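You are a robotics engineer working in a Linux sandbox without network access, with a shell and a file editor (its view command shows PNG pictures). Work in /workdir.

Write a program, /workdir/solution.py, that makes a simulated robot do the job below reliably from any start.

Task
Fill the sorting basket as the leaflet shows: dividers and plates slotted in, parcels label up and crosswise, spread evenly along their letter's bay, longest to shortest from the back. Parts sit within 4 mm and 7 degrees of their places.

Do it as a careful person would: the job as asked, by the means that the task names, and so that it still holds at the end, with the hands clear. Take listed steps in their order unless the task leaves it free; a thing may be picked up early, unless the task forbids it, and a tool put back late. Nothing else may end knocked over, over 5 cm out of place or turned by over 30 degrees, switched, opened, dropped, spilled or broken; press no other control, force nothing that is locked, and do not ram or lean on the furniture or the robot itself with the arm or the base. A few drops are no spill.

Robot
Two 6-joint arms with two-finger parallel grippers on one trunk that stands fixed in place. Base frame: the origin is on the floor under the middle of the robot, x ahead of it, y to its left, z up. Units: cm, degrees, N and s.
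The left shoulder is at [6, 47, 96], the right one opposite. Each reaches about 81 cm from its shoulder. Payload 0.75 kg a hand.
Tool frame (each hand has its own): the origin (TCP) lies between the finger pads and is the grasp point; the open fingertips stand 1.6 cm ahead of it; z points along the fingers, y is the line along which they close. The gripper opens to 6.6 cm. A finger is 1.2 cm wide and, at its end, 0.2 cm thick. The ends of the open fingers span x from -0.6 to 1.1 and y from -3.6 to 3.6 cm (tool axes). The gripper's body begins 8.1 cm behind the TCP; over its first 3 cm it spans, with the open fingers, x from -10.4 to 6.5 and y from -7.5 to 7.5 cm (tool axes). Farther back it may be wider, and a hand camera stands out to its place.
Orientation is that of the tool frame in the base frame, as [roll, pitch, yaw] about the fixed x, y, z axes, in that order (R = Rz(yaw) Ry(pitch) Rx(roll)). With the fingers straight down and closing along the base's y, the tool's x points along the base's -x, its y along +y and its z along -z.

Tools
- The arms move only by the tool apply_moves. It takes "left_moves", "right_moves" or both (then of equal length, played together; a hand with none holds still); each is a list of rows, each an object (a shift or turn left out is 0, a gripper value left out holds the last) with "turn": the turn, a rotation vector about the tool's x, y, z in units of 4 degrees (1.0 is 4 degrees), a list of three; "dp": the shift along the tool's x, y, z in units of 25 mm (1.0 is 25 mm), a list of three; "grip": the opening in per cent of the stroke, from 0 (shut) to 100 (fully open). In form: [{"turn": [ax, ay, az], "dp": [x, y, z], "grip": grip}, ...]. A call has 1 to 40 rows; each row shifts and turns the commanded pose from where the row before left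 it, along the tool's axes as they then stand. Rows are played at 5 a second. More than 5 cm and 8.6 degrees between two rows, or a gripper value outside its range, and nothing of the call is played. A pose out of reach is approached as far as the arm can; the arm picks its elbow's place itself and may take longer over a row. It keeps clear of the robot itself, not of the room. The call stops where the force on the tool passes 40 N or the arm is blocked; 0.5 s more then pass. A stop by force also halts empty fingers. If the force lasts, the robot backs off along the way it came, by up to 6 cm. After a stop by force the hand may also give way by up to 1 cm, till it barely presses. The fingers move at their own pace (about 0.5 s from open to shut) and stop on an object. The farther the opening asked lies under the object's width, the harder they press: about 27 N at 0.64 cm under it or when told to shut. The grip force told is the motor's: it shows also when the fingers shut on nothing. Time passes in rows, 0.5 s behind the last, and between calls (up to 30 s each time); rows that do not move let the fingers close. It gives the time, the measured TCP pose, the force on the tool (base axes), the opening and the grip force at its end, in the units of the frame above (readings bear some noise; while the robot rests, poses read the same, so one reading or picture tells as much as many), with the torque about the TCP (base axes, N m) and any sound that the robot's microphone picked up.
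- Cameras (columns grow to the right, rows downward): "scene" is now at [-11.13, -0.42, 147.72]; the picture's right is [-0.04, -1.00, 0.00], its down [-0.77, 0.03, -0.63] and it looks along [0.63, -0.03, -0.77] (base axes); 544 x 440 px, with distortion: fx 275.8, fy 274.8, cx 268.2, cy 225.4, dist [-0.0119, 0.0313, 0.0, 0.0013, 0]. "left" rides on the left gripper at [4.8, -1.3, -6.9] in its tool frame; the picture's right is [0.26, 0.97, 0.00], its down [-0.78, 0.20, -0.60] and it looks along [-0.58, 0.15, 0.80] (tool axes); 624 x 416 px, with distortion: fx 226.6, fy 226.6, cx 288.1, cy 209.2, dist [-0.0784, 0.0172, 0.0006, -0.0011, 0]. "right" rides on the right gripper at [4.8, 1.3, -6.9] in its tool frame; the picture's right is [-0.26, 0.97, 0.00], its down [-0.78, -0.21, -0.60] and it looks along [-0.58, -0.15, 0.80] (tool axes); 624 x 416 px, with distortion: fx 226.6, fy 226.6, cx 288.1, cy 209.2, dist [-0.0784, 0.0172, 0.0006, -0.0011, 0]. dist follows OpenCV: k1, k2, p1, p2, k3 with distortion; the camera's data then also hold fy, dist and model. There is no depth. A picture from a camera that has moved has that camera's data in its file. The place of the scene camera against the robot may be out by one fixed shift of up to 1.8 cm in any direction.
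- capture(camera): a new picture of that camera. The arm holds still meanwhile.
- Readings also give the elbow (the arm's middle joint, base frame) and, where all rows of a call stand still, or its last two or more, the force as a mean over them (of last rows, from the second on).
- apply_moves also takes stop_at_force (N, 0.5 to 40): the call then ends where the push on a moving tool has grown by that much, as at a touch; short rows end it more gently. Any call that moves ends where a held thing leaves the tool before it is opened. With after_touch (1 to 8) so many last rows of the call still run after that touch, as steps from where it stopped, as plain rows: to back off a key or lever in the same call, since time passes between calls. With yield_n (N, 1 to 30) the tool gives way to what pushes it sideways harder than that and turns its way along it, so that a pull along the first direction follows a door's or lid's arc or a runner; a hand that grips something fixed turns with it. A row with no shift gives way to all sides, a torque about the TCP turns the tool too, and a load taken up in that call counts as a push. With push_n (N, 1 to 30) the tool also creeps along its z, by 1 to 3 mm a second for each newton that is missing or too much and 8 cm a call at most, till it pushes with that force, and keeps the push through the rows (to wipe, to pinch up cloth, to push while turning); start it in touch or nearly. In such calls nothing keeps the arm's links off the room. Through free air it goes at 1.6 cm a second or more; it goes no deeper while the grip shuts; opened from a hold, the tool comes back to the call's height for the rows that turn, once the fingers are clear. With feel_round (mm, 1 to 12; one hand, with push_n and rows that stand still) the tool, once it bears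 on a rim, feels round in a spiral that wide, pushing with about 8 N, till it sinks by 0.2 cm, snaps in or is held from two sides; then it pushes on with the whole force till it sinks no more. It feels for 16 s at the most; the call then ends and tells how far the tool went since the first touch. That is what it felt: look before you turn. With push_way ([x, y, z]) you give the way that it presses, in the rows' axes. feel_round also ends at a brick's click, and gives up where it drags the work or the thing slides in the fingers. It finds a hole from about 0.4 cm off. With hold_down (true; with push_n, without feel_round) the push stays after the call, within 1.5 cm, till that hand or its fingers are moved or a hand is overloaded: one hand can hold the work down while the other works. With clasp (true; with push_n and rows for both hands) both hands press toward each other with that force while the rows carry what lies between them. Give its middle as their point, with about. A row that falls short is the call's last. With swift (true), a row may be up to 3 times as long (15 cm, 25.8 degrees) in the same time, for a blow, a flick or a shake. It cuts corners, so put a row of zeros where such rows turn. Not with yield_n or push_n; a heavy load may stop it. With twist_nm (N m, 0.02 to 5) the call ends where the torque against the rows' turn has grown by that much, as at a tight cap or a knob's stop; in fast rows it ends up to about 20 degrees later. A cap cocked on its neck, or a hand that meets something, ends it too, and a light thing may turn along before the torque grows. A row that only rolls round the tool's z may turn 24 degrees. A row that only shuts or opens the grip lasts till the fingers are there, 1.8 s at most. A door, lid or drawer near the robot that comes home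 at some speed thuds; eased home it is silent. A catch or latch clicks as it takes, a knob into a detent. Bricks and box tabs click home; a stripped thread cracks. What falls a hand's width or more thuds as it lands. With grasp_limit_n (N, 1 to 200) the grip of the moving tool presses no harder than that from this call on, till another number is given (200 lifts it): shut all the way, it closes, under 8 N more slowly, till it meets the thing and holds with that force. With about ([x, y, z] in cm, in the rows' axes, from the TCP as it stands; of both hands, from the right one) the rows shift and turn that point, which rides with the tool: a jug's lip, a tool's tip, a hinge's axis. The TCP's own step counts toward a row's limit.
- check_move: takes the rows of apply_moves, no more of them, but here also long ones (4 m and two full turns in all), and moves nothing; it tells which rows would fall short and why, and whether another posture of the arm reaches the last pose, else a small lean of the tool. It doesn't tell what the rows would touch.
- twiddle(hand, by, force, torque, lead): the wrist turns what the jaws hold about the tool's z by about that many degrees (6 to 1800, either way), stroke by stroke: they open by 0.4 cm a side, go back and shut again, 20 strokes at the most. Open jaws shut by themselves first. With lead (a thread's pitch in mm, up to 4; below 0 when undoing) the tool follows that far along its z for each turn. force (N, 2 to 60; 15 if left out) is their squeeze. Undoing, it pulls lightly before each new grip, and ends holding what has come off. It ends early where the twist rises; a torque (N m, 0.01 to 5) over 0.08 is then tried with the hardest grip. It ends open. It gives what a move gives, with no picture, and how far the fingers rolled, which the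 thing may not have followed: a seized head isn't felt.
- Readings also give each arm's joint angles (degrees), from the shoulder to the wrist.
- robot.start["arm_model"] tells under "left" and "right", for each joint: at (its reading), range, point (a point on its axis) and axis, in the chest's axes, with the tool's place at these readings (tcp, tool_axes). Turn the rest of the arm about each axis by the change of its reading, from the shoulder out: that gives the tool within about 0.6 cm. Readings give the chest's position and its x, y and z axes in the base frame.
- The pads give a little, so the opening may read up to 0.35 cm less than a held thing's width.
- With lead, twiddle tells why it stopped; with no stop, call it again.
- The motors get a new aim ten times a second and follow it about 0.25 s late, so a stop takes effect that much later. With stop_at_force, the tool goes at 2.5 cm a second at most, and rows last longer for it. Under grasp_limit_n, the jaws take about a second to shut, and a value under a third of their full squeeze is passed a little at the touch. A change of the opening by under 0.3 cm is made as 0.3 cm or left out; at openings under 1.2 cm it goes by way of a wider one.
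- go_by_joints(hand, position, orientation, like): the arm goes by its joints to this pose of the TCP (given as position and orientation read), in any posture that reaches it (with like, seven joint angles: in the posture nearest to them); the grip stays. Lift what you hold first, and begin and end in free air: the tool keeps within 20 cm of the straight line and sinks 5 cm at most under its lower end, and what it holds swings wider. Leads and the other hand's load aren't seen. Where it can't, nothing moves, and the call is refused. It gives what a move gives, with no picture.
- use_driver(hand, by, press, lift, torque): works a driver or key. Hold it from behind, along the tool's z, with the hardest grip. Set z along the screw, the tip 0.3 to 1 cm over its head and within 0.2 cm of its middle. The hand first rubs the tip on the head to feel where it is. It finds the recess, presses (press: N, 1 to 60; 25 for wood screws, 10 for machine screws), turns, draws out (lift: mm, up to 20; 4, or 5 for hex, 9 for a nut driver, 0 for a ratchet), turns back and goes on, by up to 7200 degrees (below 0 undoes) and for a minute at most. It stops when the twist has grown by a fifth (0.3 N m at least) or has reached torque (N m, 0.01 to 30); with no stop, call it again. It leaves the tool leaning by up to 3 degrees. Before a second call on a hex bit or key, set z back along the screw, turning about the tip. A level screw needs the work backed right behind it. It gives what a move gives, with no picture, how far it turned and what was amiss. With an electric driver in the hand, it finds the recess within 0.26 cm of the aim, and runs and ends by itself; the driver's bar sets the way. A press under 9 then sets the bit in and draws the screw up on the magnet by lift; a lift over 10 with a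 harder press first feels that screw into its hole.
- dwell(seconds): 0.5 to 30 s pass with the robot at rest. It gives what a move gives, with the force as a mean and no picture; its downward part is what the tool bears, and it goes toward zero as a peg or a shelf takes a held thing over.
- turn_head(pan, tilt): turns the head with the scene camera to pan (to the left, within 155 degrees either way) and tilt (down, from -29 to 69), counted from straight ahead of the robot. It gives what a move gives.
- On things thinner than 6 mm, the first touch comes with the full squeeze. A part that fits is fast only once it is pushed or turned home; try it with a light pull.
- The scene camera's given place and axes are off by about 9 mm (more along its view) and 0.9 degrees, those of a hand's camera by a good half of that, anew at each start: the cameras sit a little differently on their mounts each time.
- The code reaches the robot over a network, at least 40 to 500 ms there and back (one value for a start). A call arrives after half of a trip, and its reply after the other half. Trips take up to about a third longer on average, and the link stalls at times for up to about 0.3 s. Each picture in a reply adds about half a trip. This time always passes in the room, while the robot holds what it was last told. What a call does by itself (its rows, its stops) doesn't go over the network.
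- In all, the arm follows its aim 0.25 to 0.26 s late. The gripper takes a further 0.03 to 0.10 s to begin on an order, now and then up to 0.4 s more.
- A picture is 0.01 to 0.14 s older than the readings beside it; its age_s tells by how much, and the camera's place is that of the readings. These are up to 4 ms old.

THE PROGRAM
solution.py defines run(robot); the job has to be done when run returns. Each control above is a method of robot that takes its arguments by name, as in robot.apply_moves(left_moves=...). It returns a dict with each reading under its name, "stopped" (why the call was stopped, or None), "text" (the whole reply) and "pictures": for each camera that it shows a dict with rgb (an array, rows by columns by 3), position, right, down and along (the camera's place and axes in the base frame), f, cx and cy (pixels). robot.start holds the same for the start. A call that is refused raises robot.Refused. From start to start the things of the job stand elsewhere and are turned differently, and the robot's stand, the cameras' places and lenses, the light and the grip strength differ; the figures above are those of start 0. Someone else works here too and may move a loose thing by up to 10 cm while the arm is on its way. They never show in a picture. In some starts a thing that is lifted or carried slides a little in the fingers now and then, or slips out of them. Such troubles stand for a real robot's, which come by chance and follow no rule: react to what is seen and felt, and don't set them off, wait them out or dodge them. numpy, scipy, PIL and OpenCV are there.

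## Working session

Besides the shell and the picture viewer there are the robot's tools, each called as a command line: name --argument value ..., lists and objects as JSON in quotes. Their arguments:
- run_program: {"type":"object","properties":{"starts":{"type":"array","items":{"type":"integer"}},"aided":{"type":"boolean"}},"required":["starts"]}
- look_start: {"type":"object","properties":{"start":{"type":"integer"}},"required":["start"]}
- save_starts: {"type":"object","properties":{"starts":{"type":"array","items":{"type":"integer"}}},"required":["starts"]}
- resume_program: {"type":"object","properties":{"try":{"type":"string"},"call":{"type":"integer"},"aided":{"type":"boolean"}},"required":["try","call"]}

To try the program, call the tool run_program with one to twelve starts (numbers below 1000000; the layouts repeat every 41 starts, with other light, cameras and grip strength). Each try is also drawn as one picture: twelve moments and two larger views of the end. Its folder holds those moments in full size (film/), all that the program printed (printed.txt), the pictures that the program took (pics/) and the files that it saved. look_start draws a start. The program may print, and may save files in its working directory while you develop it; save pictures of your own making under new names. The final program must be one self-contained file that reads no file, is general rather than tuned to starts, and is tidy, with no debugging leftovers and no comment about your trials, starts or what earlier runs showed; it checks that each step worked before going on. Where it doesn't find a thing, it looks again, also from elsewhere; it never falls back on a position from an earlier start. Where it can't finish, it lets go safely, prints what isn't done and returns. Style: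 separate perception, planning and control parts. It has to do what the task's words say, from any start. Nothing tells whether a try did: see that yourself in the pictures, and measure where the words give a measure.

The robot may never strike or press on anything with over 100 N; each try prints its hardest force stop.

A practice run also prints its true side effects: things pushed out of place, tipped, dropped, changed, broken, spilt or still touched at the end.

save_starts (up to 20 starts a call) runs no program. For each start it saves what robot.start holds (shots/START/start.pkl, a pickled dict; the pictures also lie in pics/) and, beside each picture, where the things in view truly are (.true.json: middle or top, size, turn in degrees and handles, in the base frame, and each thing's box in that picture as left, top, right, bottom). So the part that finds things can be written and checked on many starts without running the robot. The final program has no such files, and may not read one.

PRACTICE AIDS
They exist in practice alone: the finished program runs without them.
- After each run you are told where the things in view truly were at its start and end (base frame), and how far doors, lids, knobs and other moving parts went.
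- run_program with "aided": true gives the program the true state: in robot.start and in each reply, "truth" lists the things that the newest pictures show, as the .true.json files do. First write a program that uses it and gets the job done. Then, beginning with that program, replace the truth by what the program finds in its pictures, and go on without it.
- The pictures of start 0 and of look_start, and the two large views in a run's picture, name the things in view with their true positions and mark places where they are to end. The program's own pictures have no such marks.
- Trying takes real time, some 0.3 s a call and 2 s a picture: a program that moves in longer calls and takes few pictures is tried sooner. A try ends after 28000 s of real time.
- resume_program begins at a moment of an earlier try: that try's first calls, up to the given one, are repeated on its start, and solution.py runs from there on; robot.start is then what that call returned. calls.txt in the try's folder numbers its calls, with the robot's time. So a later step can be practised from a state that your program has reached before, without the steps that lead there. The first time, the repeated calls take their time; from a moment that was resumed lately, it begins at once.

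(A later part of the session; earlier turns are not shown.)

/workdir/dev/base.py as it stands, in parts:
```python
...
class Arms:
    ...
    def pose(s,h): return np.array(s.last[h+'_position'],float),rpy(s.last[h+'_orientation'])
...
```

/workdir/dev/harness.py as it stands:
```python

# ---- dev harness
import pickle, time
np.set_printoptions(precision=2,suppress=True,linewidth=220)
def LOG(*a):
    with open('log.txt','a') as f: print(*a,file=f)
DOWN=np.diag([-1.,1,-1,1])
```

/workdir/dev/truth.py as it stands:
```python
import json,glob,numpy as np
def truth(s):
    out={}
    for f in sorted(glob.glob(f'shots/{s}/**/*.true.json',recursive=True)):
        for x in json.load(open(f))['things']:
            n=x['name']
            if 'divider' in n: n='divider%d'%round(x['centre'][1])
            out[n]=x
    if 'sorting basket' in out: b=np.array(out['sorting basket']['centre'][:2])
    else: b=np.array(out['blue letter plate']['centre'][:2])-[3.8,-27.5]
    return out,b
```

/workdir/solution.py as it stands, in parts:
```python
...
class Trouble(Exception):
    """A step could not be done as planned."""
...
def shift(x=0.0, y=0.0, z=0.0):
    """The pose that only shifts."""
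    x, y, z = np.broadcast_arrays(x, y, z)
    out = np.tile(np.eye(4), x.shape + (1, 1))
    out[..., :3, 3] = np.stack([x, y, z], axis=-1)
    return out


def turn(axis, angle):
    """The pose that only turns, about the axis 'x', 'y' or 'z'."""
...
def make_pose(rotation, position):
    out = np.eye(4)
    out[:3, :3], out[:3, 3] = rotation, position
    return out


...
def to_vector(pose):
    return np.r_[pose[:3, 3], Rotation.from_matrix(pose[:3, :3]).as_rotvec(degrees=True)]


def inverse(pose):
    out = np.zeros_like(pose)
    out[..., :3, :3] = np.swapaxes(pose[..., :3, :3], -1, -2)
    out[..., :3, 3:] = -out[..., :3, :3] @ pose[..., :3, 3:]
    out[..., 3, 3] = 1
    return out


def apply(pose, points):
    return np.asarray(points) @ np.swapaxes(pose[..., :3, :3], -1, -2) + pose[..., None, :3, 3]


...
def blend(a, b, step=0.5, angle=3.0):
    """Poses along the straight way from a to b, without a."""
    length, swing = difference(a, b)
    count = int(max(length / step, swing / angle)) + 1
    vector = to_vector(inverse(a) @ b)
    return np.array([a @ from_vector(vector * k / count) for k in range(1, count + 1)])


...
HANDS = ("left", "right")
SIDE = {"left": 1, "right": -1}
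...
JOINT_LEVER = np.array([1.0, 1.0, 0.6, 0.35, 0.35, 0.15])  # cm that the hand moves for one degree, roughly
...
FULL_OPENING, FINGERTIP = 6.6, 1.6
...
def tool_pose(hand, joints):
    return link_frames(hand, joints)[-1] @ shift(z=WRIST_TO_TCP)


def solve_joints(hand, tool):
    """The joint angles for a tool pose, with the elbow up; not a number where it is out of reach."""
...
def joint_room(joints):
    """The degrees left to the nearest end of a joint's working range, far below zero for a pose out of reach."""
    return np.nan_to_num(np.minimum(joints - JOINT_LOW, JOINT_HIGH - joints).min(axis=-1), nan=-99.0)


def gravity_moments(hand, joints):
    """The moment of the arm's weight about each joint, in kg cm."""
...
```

View /workdir/tmp/m.png

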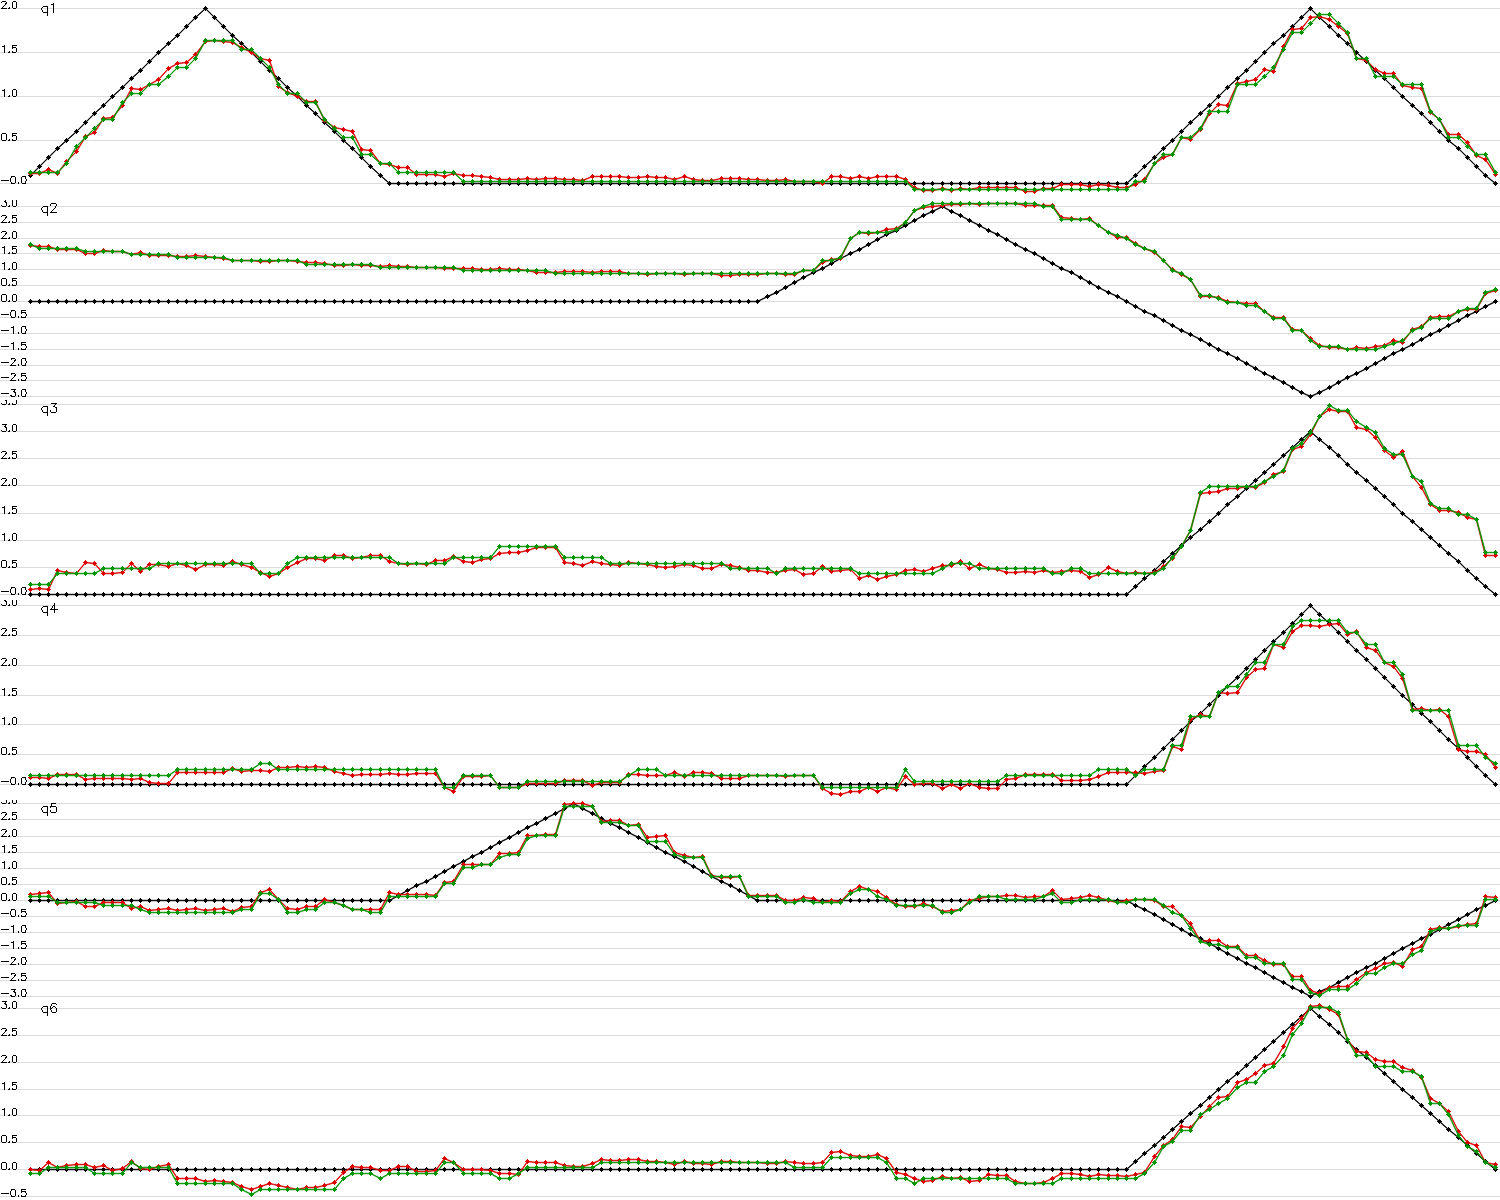

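```bash
cd /workdir
cat > src/60_arm.py <<'EOF'
# ======================================================================================================================
# Control: one arm
# ======================================================================================================================

class Slack:
    """Learns how far each joint rests from its command: it sags under weight and trails by its friction."""

    # For each joint: a constant part, a part for each kg cm of weight, the trail, and the trail for each kg cm.
    TYPICAL = np.array([(0, 0, 0.12, 0), (0, 0.0095, 0.1, 0.006), (0, 0.009, 0.4, 0), (0, 0.04, 0.2, 0),
                        (0, 0.03, 0.2, 0), (0, 0, 0.2, 0)])
    SPREAD = np.array([(0.05, 0, 0.1, 0), (0.2, 0.002, 0.2, 0.002), (0.2, 0.004, 0.2, 0.002), (0.1, 0.02, 0.1, 0.01),
                       (0.15, 0.02, 0.1, 0.01), (0.05, 0, 0.1, 0)])
    SCATTER = np.array([0.13, 0.2, 0.3, 0.2, 0.22, 0.22])

    def __init__(self, hand):
        self.hand = hand
        self.weights = self.TYPICAL.copy()
        self.doubt = np.array([np.diag(row ** 2) for row in self.SPREAD])

    def _terms(self, joints, direction):
        moment = gravity_moments(self.hand, joints)
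        return np.stack([np.ones_like(moment), moment, -direction + 0 * moment, -direction * abs(moment)], axis=-1)

    def predict(self, joints, direction=0.0):
        """Reading minus command, for joints that move in these directions; 0 stands for a joint that stays."""
        return (self._terms(joints, direction) * self.weights).sum(axis=-1)

    def learn(self, joints, direction, seen):
        for joint, terms in enumerate(self._terms(joints, direction)):
            if direction[joint]:
                self.doubt[joint, 0, 0] += 0.02 ** 2
                spread = self.doubt[joint] @ terms
                gain = spread / (terms @ spread + self.SCATTER[joint] ** 2)
                self.weights[joint] += gain * np.clip(seen[joint] - terms @ self.weights[joint], -0.8, 0.8)
                self.doubt[joint] -= np.outer(gain, spread)


class Arm:
    """Moves one arm to true tool poses, making up for its joint offsets, sag and friction."""

    def __init__(self, robot, hand):
        self.robot, self.hand = robot, hand
        self.offsets = np.zeros(6)
        self.slack = Slack(hand)
        self._read(robot.start)
        self.command = self.reading - self.slack.predict(self.reading)

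    def _read(self, reply):
        rotation = Rotation.from_euler("xyz", reply[self.hand + "_orientation"], degrees=True).as_matrix()
        self.reading = solve_joints(self.hand, make_pose(rotation, reply[self.hand + "_position"]))
        self.opening = reply[self.hand + "_width"]
        self.reply = reply

    @property
    def joints(self):
        return self.reading + self.offsets

    @property
    def tool(self):
        return tool_pose(self.hand, self.joints)

    def _send(self, commands, **options):
        """Plays joint commands as rows. Tells whether they ran to their end."""
        poses = tool_pose(self.hand, np.vstack([self.command, commands]))
        rows = []
        for a, b in zip(poses, poses[1:]):
            stops = [a, *blend(a, b, 4.9, 8.5)]
            for step in (to_vector(inverse(c) @ d) for c, d in zip(stops, stops[1:])):
                rows.append({"dp": (step[:3] / 2.5).tolist(), "turn": (step[3:] / 4).tolist()})
        for first in range(0, len(rows), 40):
            self._read(self.robot.apply_moves(**{self.hand + "_moves": rows[first:first + 40]}, **options))
            if self.reply["stopped"]:
                self.command = self.reading - self.slack.predict(self.reading)
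                return False
        self.command = commands[-1]
        return True

    def follow(self, path, speed=4.0, free=True, **options):
        """Runs along a path of true joint angles at up to this many cm a row. In free air it learns its slack."""
        start = self.reading
        path = np.vstack([start, np.atleast_2d(path) - self.offsets])
        reach = np.r_[0, np.cumsum(np.linalg.norm(np.diff(path, axis=0) * JOINT_LEVER, axis=1) + 1e-9)]
        easing = [speed / 2] if reach[-1] > speed else []
        steps = easing + [speed] * int(np.ceil(max(reach[-1] / speed - 1, 0))) + easing + [speed / 4]
        stations = np.cumsum(steps) / sum(steps) * reach[-1]
        aims = np.column_stack([np.interp(stations, reach, column) for column in path.T])
        direction, reached, directions = np.zeros(6), start, []
        for aim in aims:
            moves = (abs(aim - reached) > 0.1) | ((aim - reached) * direction > 0)
            direction, reached = np.where(moves, np.sign(aim - reached), direction), np.where(moves, aim, reached)
            directions.append(direction)
        if not self._send(aims - self.slack.predict(aims, np.array(directions)), **options):
            return False
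        if free:
            last_stretch = aims[-1] - np.vstack([start, aims])[-4:][0]
            self.slack.learn(self.reading, direction * (last_stretch * direction > 0.7), self.reading - self.command)
        return True

    def line(self, goal, speed=2.0, **options):
        """Moves the tool straight to a pose."""
        path = solve_joints(self.hand, blend(self.tool, goal))
        if np.isnan(path).any():
            raise Trouble(f"the {self.hand} arm cannot reach there")
        return self.follow(path, speed, **options)

    def settle(self, goal, tolerance, point=(0, 0, 0), tries=8):
        """Corrects the pose until a point of the tool is within the tolerances (x, y, z and the turns about them).

        Every command lands with some scatter, so only the joints that are worth it are moved.
        """
        def error(joints):
            tool = tool_pose(self.hand, joints)
            place = apply(goal, [point])[0] - apply(tool, [point])[0]
            return np.r_[place, to_vector(goal @ inverse(tool))[3:]] / tolerance

        choices = [np.array(choice, bool) for choice in itertools.product((0, 1), repeat=6)][1:]
        for _ in range(tries):
            wrong = error(self.joints)
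            if max(np.hypot(*wrong[:2]), *abs(wrong[2:])) < 1:
                return True
            effect = np.column_stack([(wrong - error(self.joints + 0.1 * axis)) / 0.1 for axis in np.eye(6)])
            scatter = ((effect * Slack.SCATTER) ** 2).sum(axis=0)
            steps = np.zeros((len(choices), 6))
            for step, choice in zip(steps, choices):
                part = effect[:, choice]
                step[choice] = np.linalg.solve(part.T @ part + 0.1 * np.eye(choice.sum()), part.T @ wrong)
            step = steps[np.argmin(((steps @ effect.T - wrong) ** 2).sum(axis=1) + 0.5 * (steps != 0) @ scatter)]
            before, direction = self.reading, np.sign(step)
            if not self._send([before + step - self.slack.predict(before, direction)]):
                break
            self.slack.learn(self.reading, direction, self.reading - self.command)
        return False

    def grip(self, opening, limit=200.0):
        """Opens or shuts the fingers, pressing with no more than the limit."""
        row = {"grip": float(np.clip(100 * opening / FULL_OPENING, 0, 100))}
        self._read(self.robot.apply_moves(**{self.hand + "_moves": [row]}, grasp_limit_n=limit))


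EOF
cat > dev/e5.py <<'EOF'
def run(robot):
    rng=np.random.default_rng(1);D=[]
    for h in HANDS:
        a=Arm(robot,h);s=SIDE[h];t0=time.time();E=[]
        send=a._send
        def spy(c,**k):
            r=send(c,**k);D.append((h,a.command.copy(),a.reading.copy(),len(c)));E.append((a.tool-T)[:3,3]);return r
        a._send=spy
        def out(n): LOG(h[0],n,' '.join(str(e) for e in E));E.clear()
        n=0
        while n<9:
            T=shift(rng.uniform(35,52),s*rng.uniform(0,25),rng.uniform(99,104))@turn('y',-rng.uniform(0,30))@turn('x',-s*rng.uniform(-5,20))@turn('z',rng.choice([0,90,-90]))@DOWN
            q=solve_joints(h,T)
            if joint_room(q)<3: continue
            n+=1
            a.follow(q);out('go')
            T=shift(z=-4)@T;a.line(T,1.5);a.settle(T,[.1,.1,.2,1,1,.7]);out('down')
            T=shift(z=-.6)@T;a.line(T,1.0);out('short')
        LOG(a.slack.weights*[1,100,1,100],time.time()-t0)
        a.follow(solve_joints(h,shift(30,s*45,108)@DOWN))
    pickle.dump(D,open('D.pkl','wb'))
EOF
cat src/10*.py src/20*.py src/60*.py dev/harness.py dev/e5.py > solution.py
```

```text
(no output)
```

run_program --starts '[4,20]' --aided true

```text
start 4: the program ran to its end; ended at 168 s after 73 calls; force stops 0; side effects: none; picture: runs/011_start4/film.png
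truly, at the start (base frame, cm): basket divider middle [60.0, -35.0, 79.7], turned -90.0 degrees; basket divider middle [60.0, -40.2, 79.7], turned -90.0 degrees; blue letter plate middle [65.0, -26.5, 78.5], turned -90.0 degrees; green letter plate middle [74.0, -26.5, 78.5], turned -90.0 degrees; yellow letter plate middle [69.5, -26.5, 78.5], turned -90.0 degrees; thick parcel middle [65.8, 39.9, 77.8], turned -116.0 degrees; flat parcel middle [55.5, -27.0, 76.7], turned -98.0 degrees; roll parcel middle [46.5, 27.5, 77.0], turned -78.0 degrees; long parcel middle [46.5, 38.5, 77.3], turned -95.0 degrees; short parcel middle [62.6, 27.2, 77.1], turned -74.0 degrees; slim parcel middle [56.6, 42.9, 76.8], turned 18.0 degrees; wide parcel middle [46.5, -27.0, 77.1], turned -83.0 degrees; square parcel middle [55.3, 28.5, 77.4], turned -94.0 degrees; stubby parcel middle [74.0, 36.9, 77.2], turned -111.0 degrees; sorting basket middle [61.2, 1.0, 82.2], turned -90.0 degrees; parcel kit board middle [60.0, 1.0, 76.9], turned -90.0 degrees
truly, at the end (base frame, cm): basket divider middle [60.0, -35.0, 79.7], turned -90.0 degrees; basket divider middle [60.0, -40.2, 79.7], turned -90.0 degrees; blue letter plate middle [65.0, -26.5, 78.5], turned -90.0 degrees; green letter plate middle [74.0, -26.5, 78.5], turned -90.0 degrees; yellow letter plate middle [69.5, -26.5, 78.5], turned -90.0 degrees; thick parcel middle [65.8, 39.9, 77.8], turned -116.0 degrees; flat parcel middle [55.5, -27.0, 76.7], turned -98.0 degrees; roll parcel middle [46.5, 27.5, 77.0], turned -78.0 degrees; tiny parcel middle [73.0, 27.0, 76.7], turned -100.0 degrees; long parcel middle [46.5, 38.5, 77.3], turned -95.0 degrees; short parcel middle [62.6, 27.2, 77.1], turned -74.0 degrees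; slim parcel middle [56.6, 42.9, 76.8], turned 18.0 degrees; wide parcel middle [46.5, -27.0, 77.1], turned -83.0 degrees; square parcel middle [55.3, 28.5, 77.4], turned -94.0 degrees; stubby parcel middle [74.0, 36.9, 77.2], turned -111.0 degrees
truly, parts that move: left drawer of the table slides from 0 (shut) to 310 (open) mm: 0 at the start, 0 to 0 on the way, 0 at the end

start 20: the program ran to its end; ended at 142 s after 72 calls; force stops 0; side effects: none; picture: runs/011_start20/film.png
truly, at the start (base frame, cm): basket divider middle [40.0, -50.0, 79.7], turned -90.0 degrees; basket divider middle [40.0, -55.2, 79.7], turned -90.0 degrees; blue letter plate middle [45.0, -41.5, 78.5], turned -90.0 degrees; green letter plate middle [54.0, -41.5, 78.5], turned -90.0 degrees; yellow letter plate middle [49.5, -41.5, 78.5], turned -90.0 degrees; thick parcel middle [44.0, 23.5, 77.8], turned -84.0 degrees; flat parcel middle [35.5, -42.0, 76.7], turned -98.0 degrees; roll parcel middle [26.5, 12.5, 77.0], turned -78.0 degrees; tiny parcel middle [53.0, 12.0, 76.7], turned -100.0 degrees; long parcel middle [26.5, 23.5, 77.3], turned -95.0 degrees; short parcel middle [44.2, 12.8, 77.1], turned -86.0 degrees; slim parcel middle [35.5, 19.8, 76.8], turned 3.0 degrees; wide parcel middle [26.5, -42.0, 77.1], turned -83.0 degrees; square parcel middle [35.3, 13.5, 77.4], turned -94.0 degrees; sorting basket middle [41.2, -14.0, 82.2], turned -90.0 degrees; parcel kit board middle [40.0, -14.0, 76.9], turned -90.0 degrees
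truly, at the end (base frame, cm): basket divider middle [40.0, -50.0, 79.7], turned -90.0 degrees; basket divider middle [40.0, -55.2, 79.7], turned -90.0 degrees; blue letter plate middle [45.0, -41.5, 78.5], turned -90.0 degrees; green letter plate middle [54.0, -41.5, 78.5], turned -90.0 degrees; yellow letter plate middle [49.5, -41.5, 78.5], turned -90.0 degrees; thick parcel middle [44.0, 23.5, 77.8], turned -84.0 degrees; flat parcel middle [35.5, -42.0, 76.7], turned -98.0 degrees; roll parcel middle [26.5, 12.5, 77.0], turned -78.0 degrees; tiny parcel middle [53.0, 12.0, 76.7], turned -100.0 degrees; long parcel middle [26.5, 23.5, 77.3], turned -95.0 degrees; short parcel middle [44.2, 12.8, 77.1], turned -86.0 degrees; slim parcel middle [35.5, 19.8, 76.8], turned 3.0 degrees; wide parcel middle [26.5, -42.0, 77.1], turned -83.0 degrees; square parcel middle [35.3, 13.5, 77.4], turned -94.0 degrees; stubby parcel middle [54.8, 23.4, 77.2], turned -165.0 degrees; sorting basket middle [41.2, -14.0, 82.2], turned -90.0 degrees
```

```bash
cd /workdir; ls runs; cat runs/011*/log.txt | cut -c1-170; grep -A5 '^\[\[' runs/012*/log.txt; grep down runs/012*/log.txt | awk -F'[' '{printf "%d ",NF-1}'
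```

```text
002_start1
004_start23
005_start31
006_start31
007_start31
008_start31
009_start31
010_start31
011_start20
011_start4
l go [-0.02 -0.08 -0.26]
l down [-0.05 -0.1  -0.17] [ 0.06  0.06 -0.14]
l short [-0.11 -0.04  0.03]
l go [ 0.07  0.01 -0.03]
l down [-0.04 -0.16  0.03] [-0.03  0.07 -0.03]
l short [-0.01  0.    0.14]
l go [-0.06  0.12 -0.16]
l down [ 0.   -0.05 -0.06]
l short [0.   0.07 0.04]
l go [ 0.05 -0.08  0.04]
l down [-0.09 -0.05  0.15] [-0.07 -0.06 -0.02]
l short [-0.02 -0.11  0.15]
l go [ 0.06 -0.11  0.03]
l down [-0.06 -0.06  0.14]
l short [-0.02 -0.11  0.11]
l go [-0.01 -0.02 -0.13]
l down [ 0.08 -0.05  0.09]
l short [ 0.05 -0.05  0.11]
l go [-0.05  0.09 -0.11]
l down [-0.09 -0.07  0.03] [0.11 0.07 0.02] [0.08 0.03 0.03]
l short [ 0.02 -0.12  0.39]
l go [ 0.1   0.01 -0.12]
l down [ 0.09 -0.    0.09]
l short [0.01 0.02 0.02]
l go [0.1  0.05 0.06]
l down [ 0.03 -0.04  0.18]
l short [-0.06 -0.07  0.08]
[[-0.01  0.    0.15  0.  ]
 [ 0.3   1.19  0.16  0.55]
 [-0.24  0.52  0.28 -0.08]
 [-0.08  5.37  0.23  0.05]
 [ 0.26  3.27  0.11 -0.07]
 [ 0.02  0.    0.2   0.  ]] 37.8576295375824
r go [-0.14  0.07 -0.25]
r down [-0.02  0.11  0.02] [-0.01 -0.09  0.01]
r short [0.   0.04 0.07]
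r go [-0.12 -0.02 -0.19]
r down [-0.11  0.07  0.19] [-0.09  0.06  0.06] [ 0.02 -0.03  0.08]
r short [ 0.04 -0.07  0.12]
r go [ 0.08 -0.07  0.05]
r down [-0.03  0.03 -0.06]
r short [-0.05  0.05  0.03]
r go [-0.11  0.   -0.01]
r down [-0.03  0.05  0.09]
r short [-0.08  0.08  0.02]
r go [-0.04  0.12 -0.1 ]
r down [-0.09  0.02 -0.14]
r short [-0.03  0.08  0.14]
r go [ 0.05 -0.09 -0.03]
r down [0.07 0.01 0.05]
r short [0.07 0.03 0.04]
r go [-0.07  0.04 -0.01]
r down [0.01 0.12 0.19] [ 0.06 -0.11 -0.05] [ 0.01 -0.05 -0.14]
r short [ 0.    0.07 -0.15]
r go [ 0.1   0.07 -0.06]
r down [0.08 0.05 0.01]
r short [-0.02  0.07  0.03]
r go [ 0.08 -0.04 -0.02]
r down [0.17 0.02 0.07] [-0.06 -0.1  -0.15] [ 0.06 -0.14 -0.08] [ 0.12 -0.01 -0.04] [ 0.    0.12 -0.05] [ 0.16 -0.08 -0.04] [ 0.01 -0.02 -0.06]
r short [ 0.11 -0.09  0.05]
[[ 0.    0.    0.11  0.  ]
 [-0.02  1.06  0.13  0.58]
 [ 0.09  1.04  0.43  0.02]
 [ 0.03  3.29  0.2  -0.4 ]
 [-0.13  1.48  0.19 -0.1 ]
 [ 0.05  0.    0.16  0.  ]] 35.739434480667114
l go [ 0.06 -0.03 -0.3 ]
l down [-0.03  0.03 -0.09]
l short [-0.04  0.03 -0.06]
l go [-0.14 -0.01 -0.18]
l down [-0.18  0.03 -0.01] [0.02 0.07 0.  ]
l short [-0.1   0.02 -0.25]
l go [ 0.1  -0.11  0.69]
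l down [-0.01 -0.06 -0.18]
l short [ 0.06 -0.01  0.21]
l go [ 0.05 -0.04 -0.28]
l down [ 0.03  0.04 -0.23] [-0.02 -0.02  0.15]
l short [-0.02  0.05 -0.04]
l go [-0.13 -0.17 -0.19]
l down [ 0.09 -0.04 -0.15]
l short [-0.03 -0.09 -0.09]
l go [ 0.26 -0.05  0.15]
l down [ 0.01 -0.03 -0.1 ]
l short [ 0.02  0.04 -0.14]
l go [ 0.03  0.14 -0.06]
l down [ 0.07 -0.04 -0.07]
l short [ 0.05  0.05 -0.01]
l go [ 0.14  0.11 -0.2 ]
l down [ 0.03  0.11 -0.06] [-0.1   0.03 -0.12] [ 0.08  0.01 -0.07]
l short [-0.05  0.16  0.01]
l go [ 0.09  0.28 -0.22]
l down [ 0.05  0.15 -0.21] [ 0.05 -0.06  0.1 ]
l short [ 0.11 -0.01 -0.2 ]
[[-0.    0.    0.2   0.  ]
 [ 0.14  0.88  0.16  0.61]
 [ 0.09  1.06  0.5   0.05]
 [-0.08  4.73  0.22 -0.16]
 [-0.16  4.33  0.26  0.35]
 [-0.04  0.    0.22  0.  ]] 40.71305274963379
r go [-0.19  0.07 -0.16]
r down [-0.06 -0.01 -0.09]
r short [ 0.01 -0.08 -0.08]
r go [-0.06  0.1  -0.09]
r down [-0.04 -0.1  -0.01] [-0.07  0.03 -0.05]
r short [-0.1  0.  -0.1]
r go [ 0.14 -0.1  -0.08]
r down [-0.14  0.02 -0.03] [-0.11 -0.03 -0.07] [-0.05  0.03  0.  ]
r short [-0.17  0.07 -0.11]
r go [ 0.09  0.08 -0.04]
r down [ 0.1  -0.01 -0.1 ] [-0.02  0.06  0.01]
r short [-0.01 -0.02 -0.16]
r go [-0.1   0.12 -0.13]
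r down [ 0.17  0.06 -0.01] [-0.09 -0.07 -0.15] [ 0.06  0.02 -0.07]
r short [ 0.01 -0.01 -0.04]
r go [-0.06  0.09  0.13]
r down [-0.01  0.09  0.05]
r short [-0.14 -0.07  0.02]
r go [-0.1  -0.07 -0.15]
r down [-0.02  0.17 -0.18] [-0.05 -0.01  0.01]
r short [-0.07  0.06 -0.18]
r go [-0.    0.09 -0.05]
r down [-0.02  0.11 -0.15] [-0.08 -0.08 -0.14] [-0.06  0.1  -0.02] [-0.05  0.12  0.  ] [-0.06 -0.06 -0.02]
r short [-0.17  0.18  0.17]
r go [0.14 0.09 0.03]
r down [-0.04  0.09 -0.21] [-0.02 -0.01 -0.2 ]
r short [ 0.    0.14 -0.13]
[[ 0.01  0.    0.15  0.  ]
 [ 0.21  1.04  0.14  0.64]
 [-0.04  0.79  0.41  0.01]
 [ 0.01  5.47  0.2   0.2 ]
 [ 0.14  2.34  0.16 -0.43]
 [-0.09  0.    0.14  0.  ]] 42.19246554374695grep: runs/012*/log.txt: No such file or directory
grep: runs/012*/log.txt: No such file or directory
```

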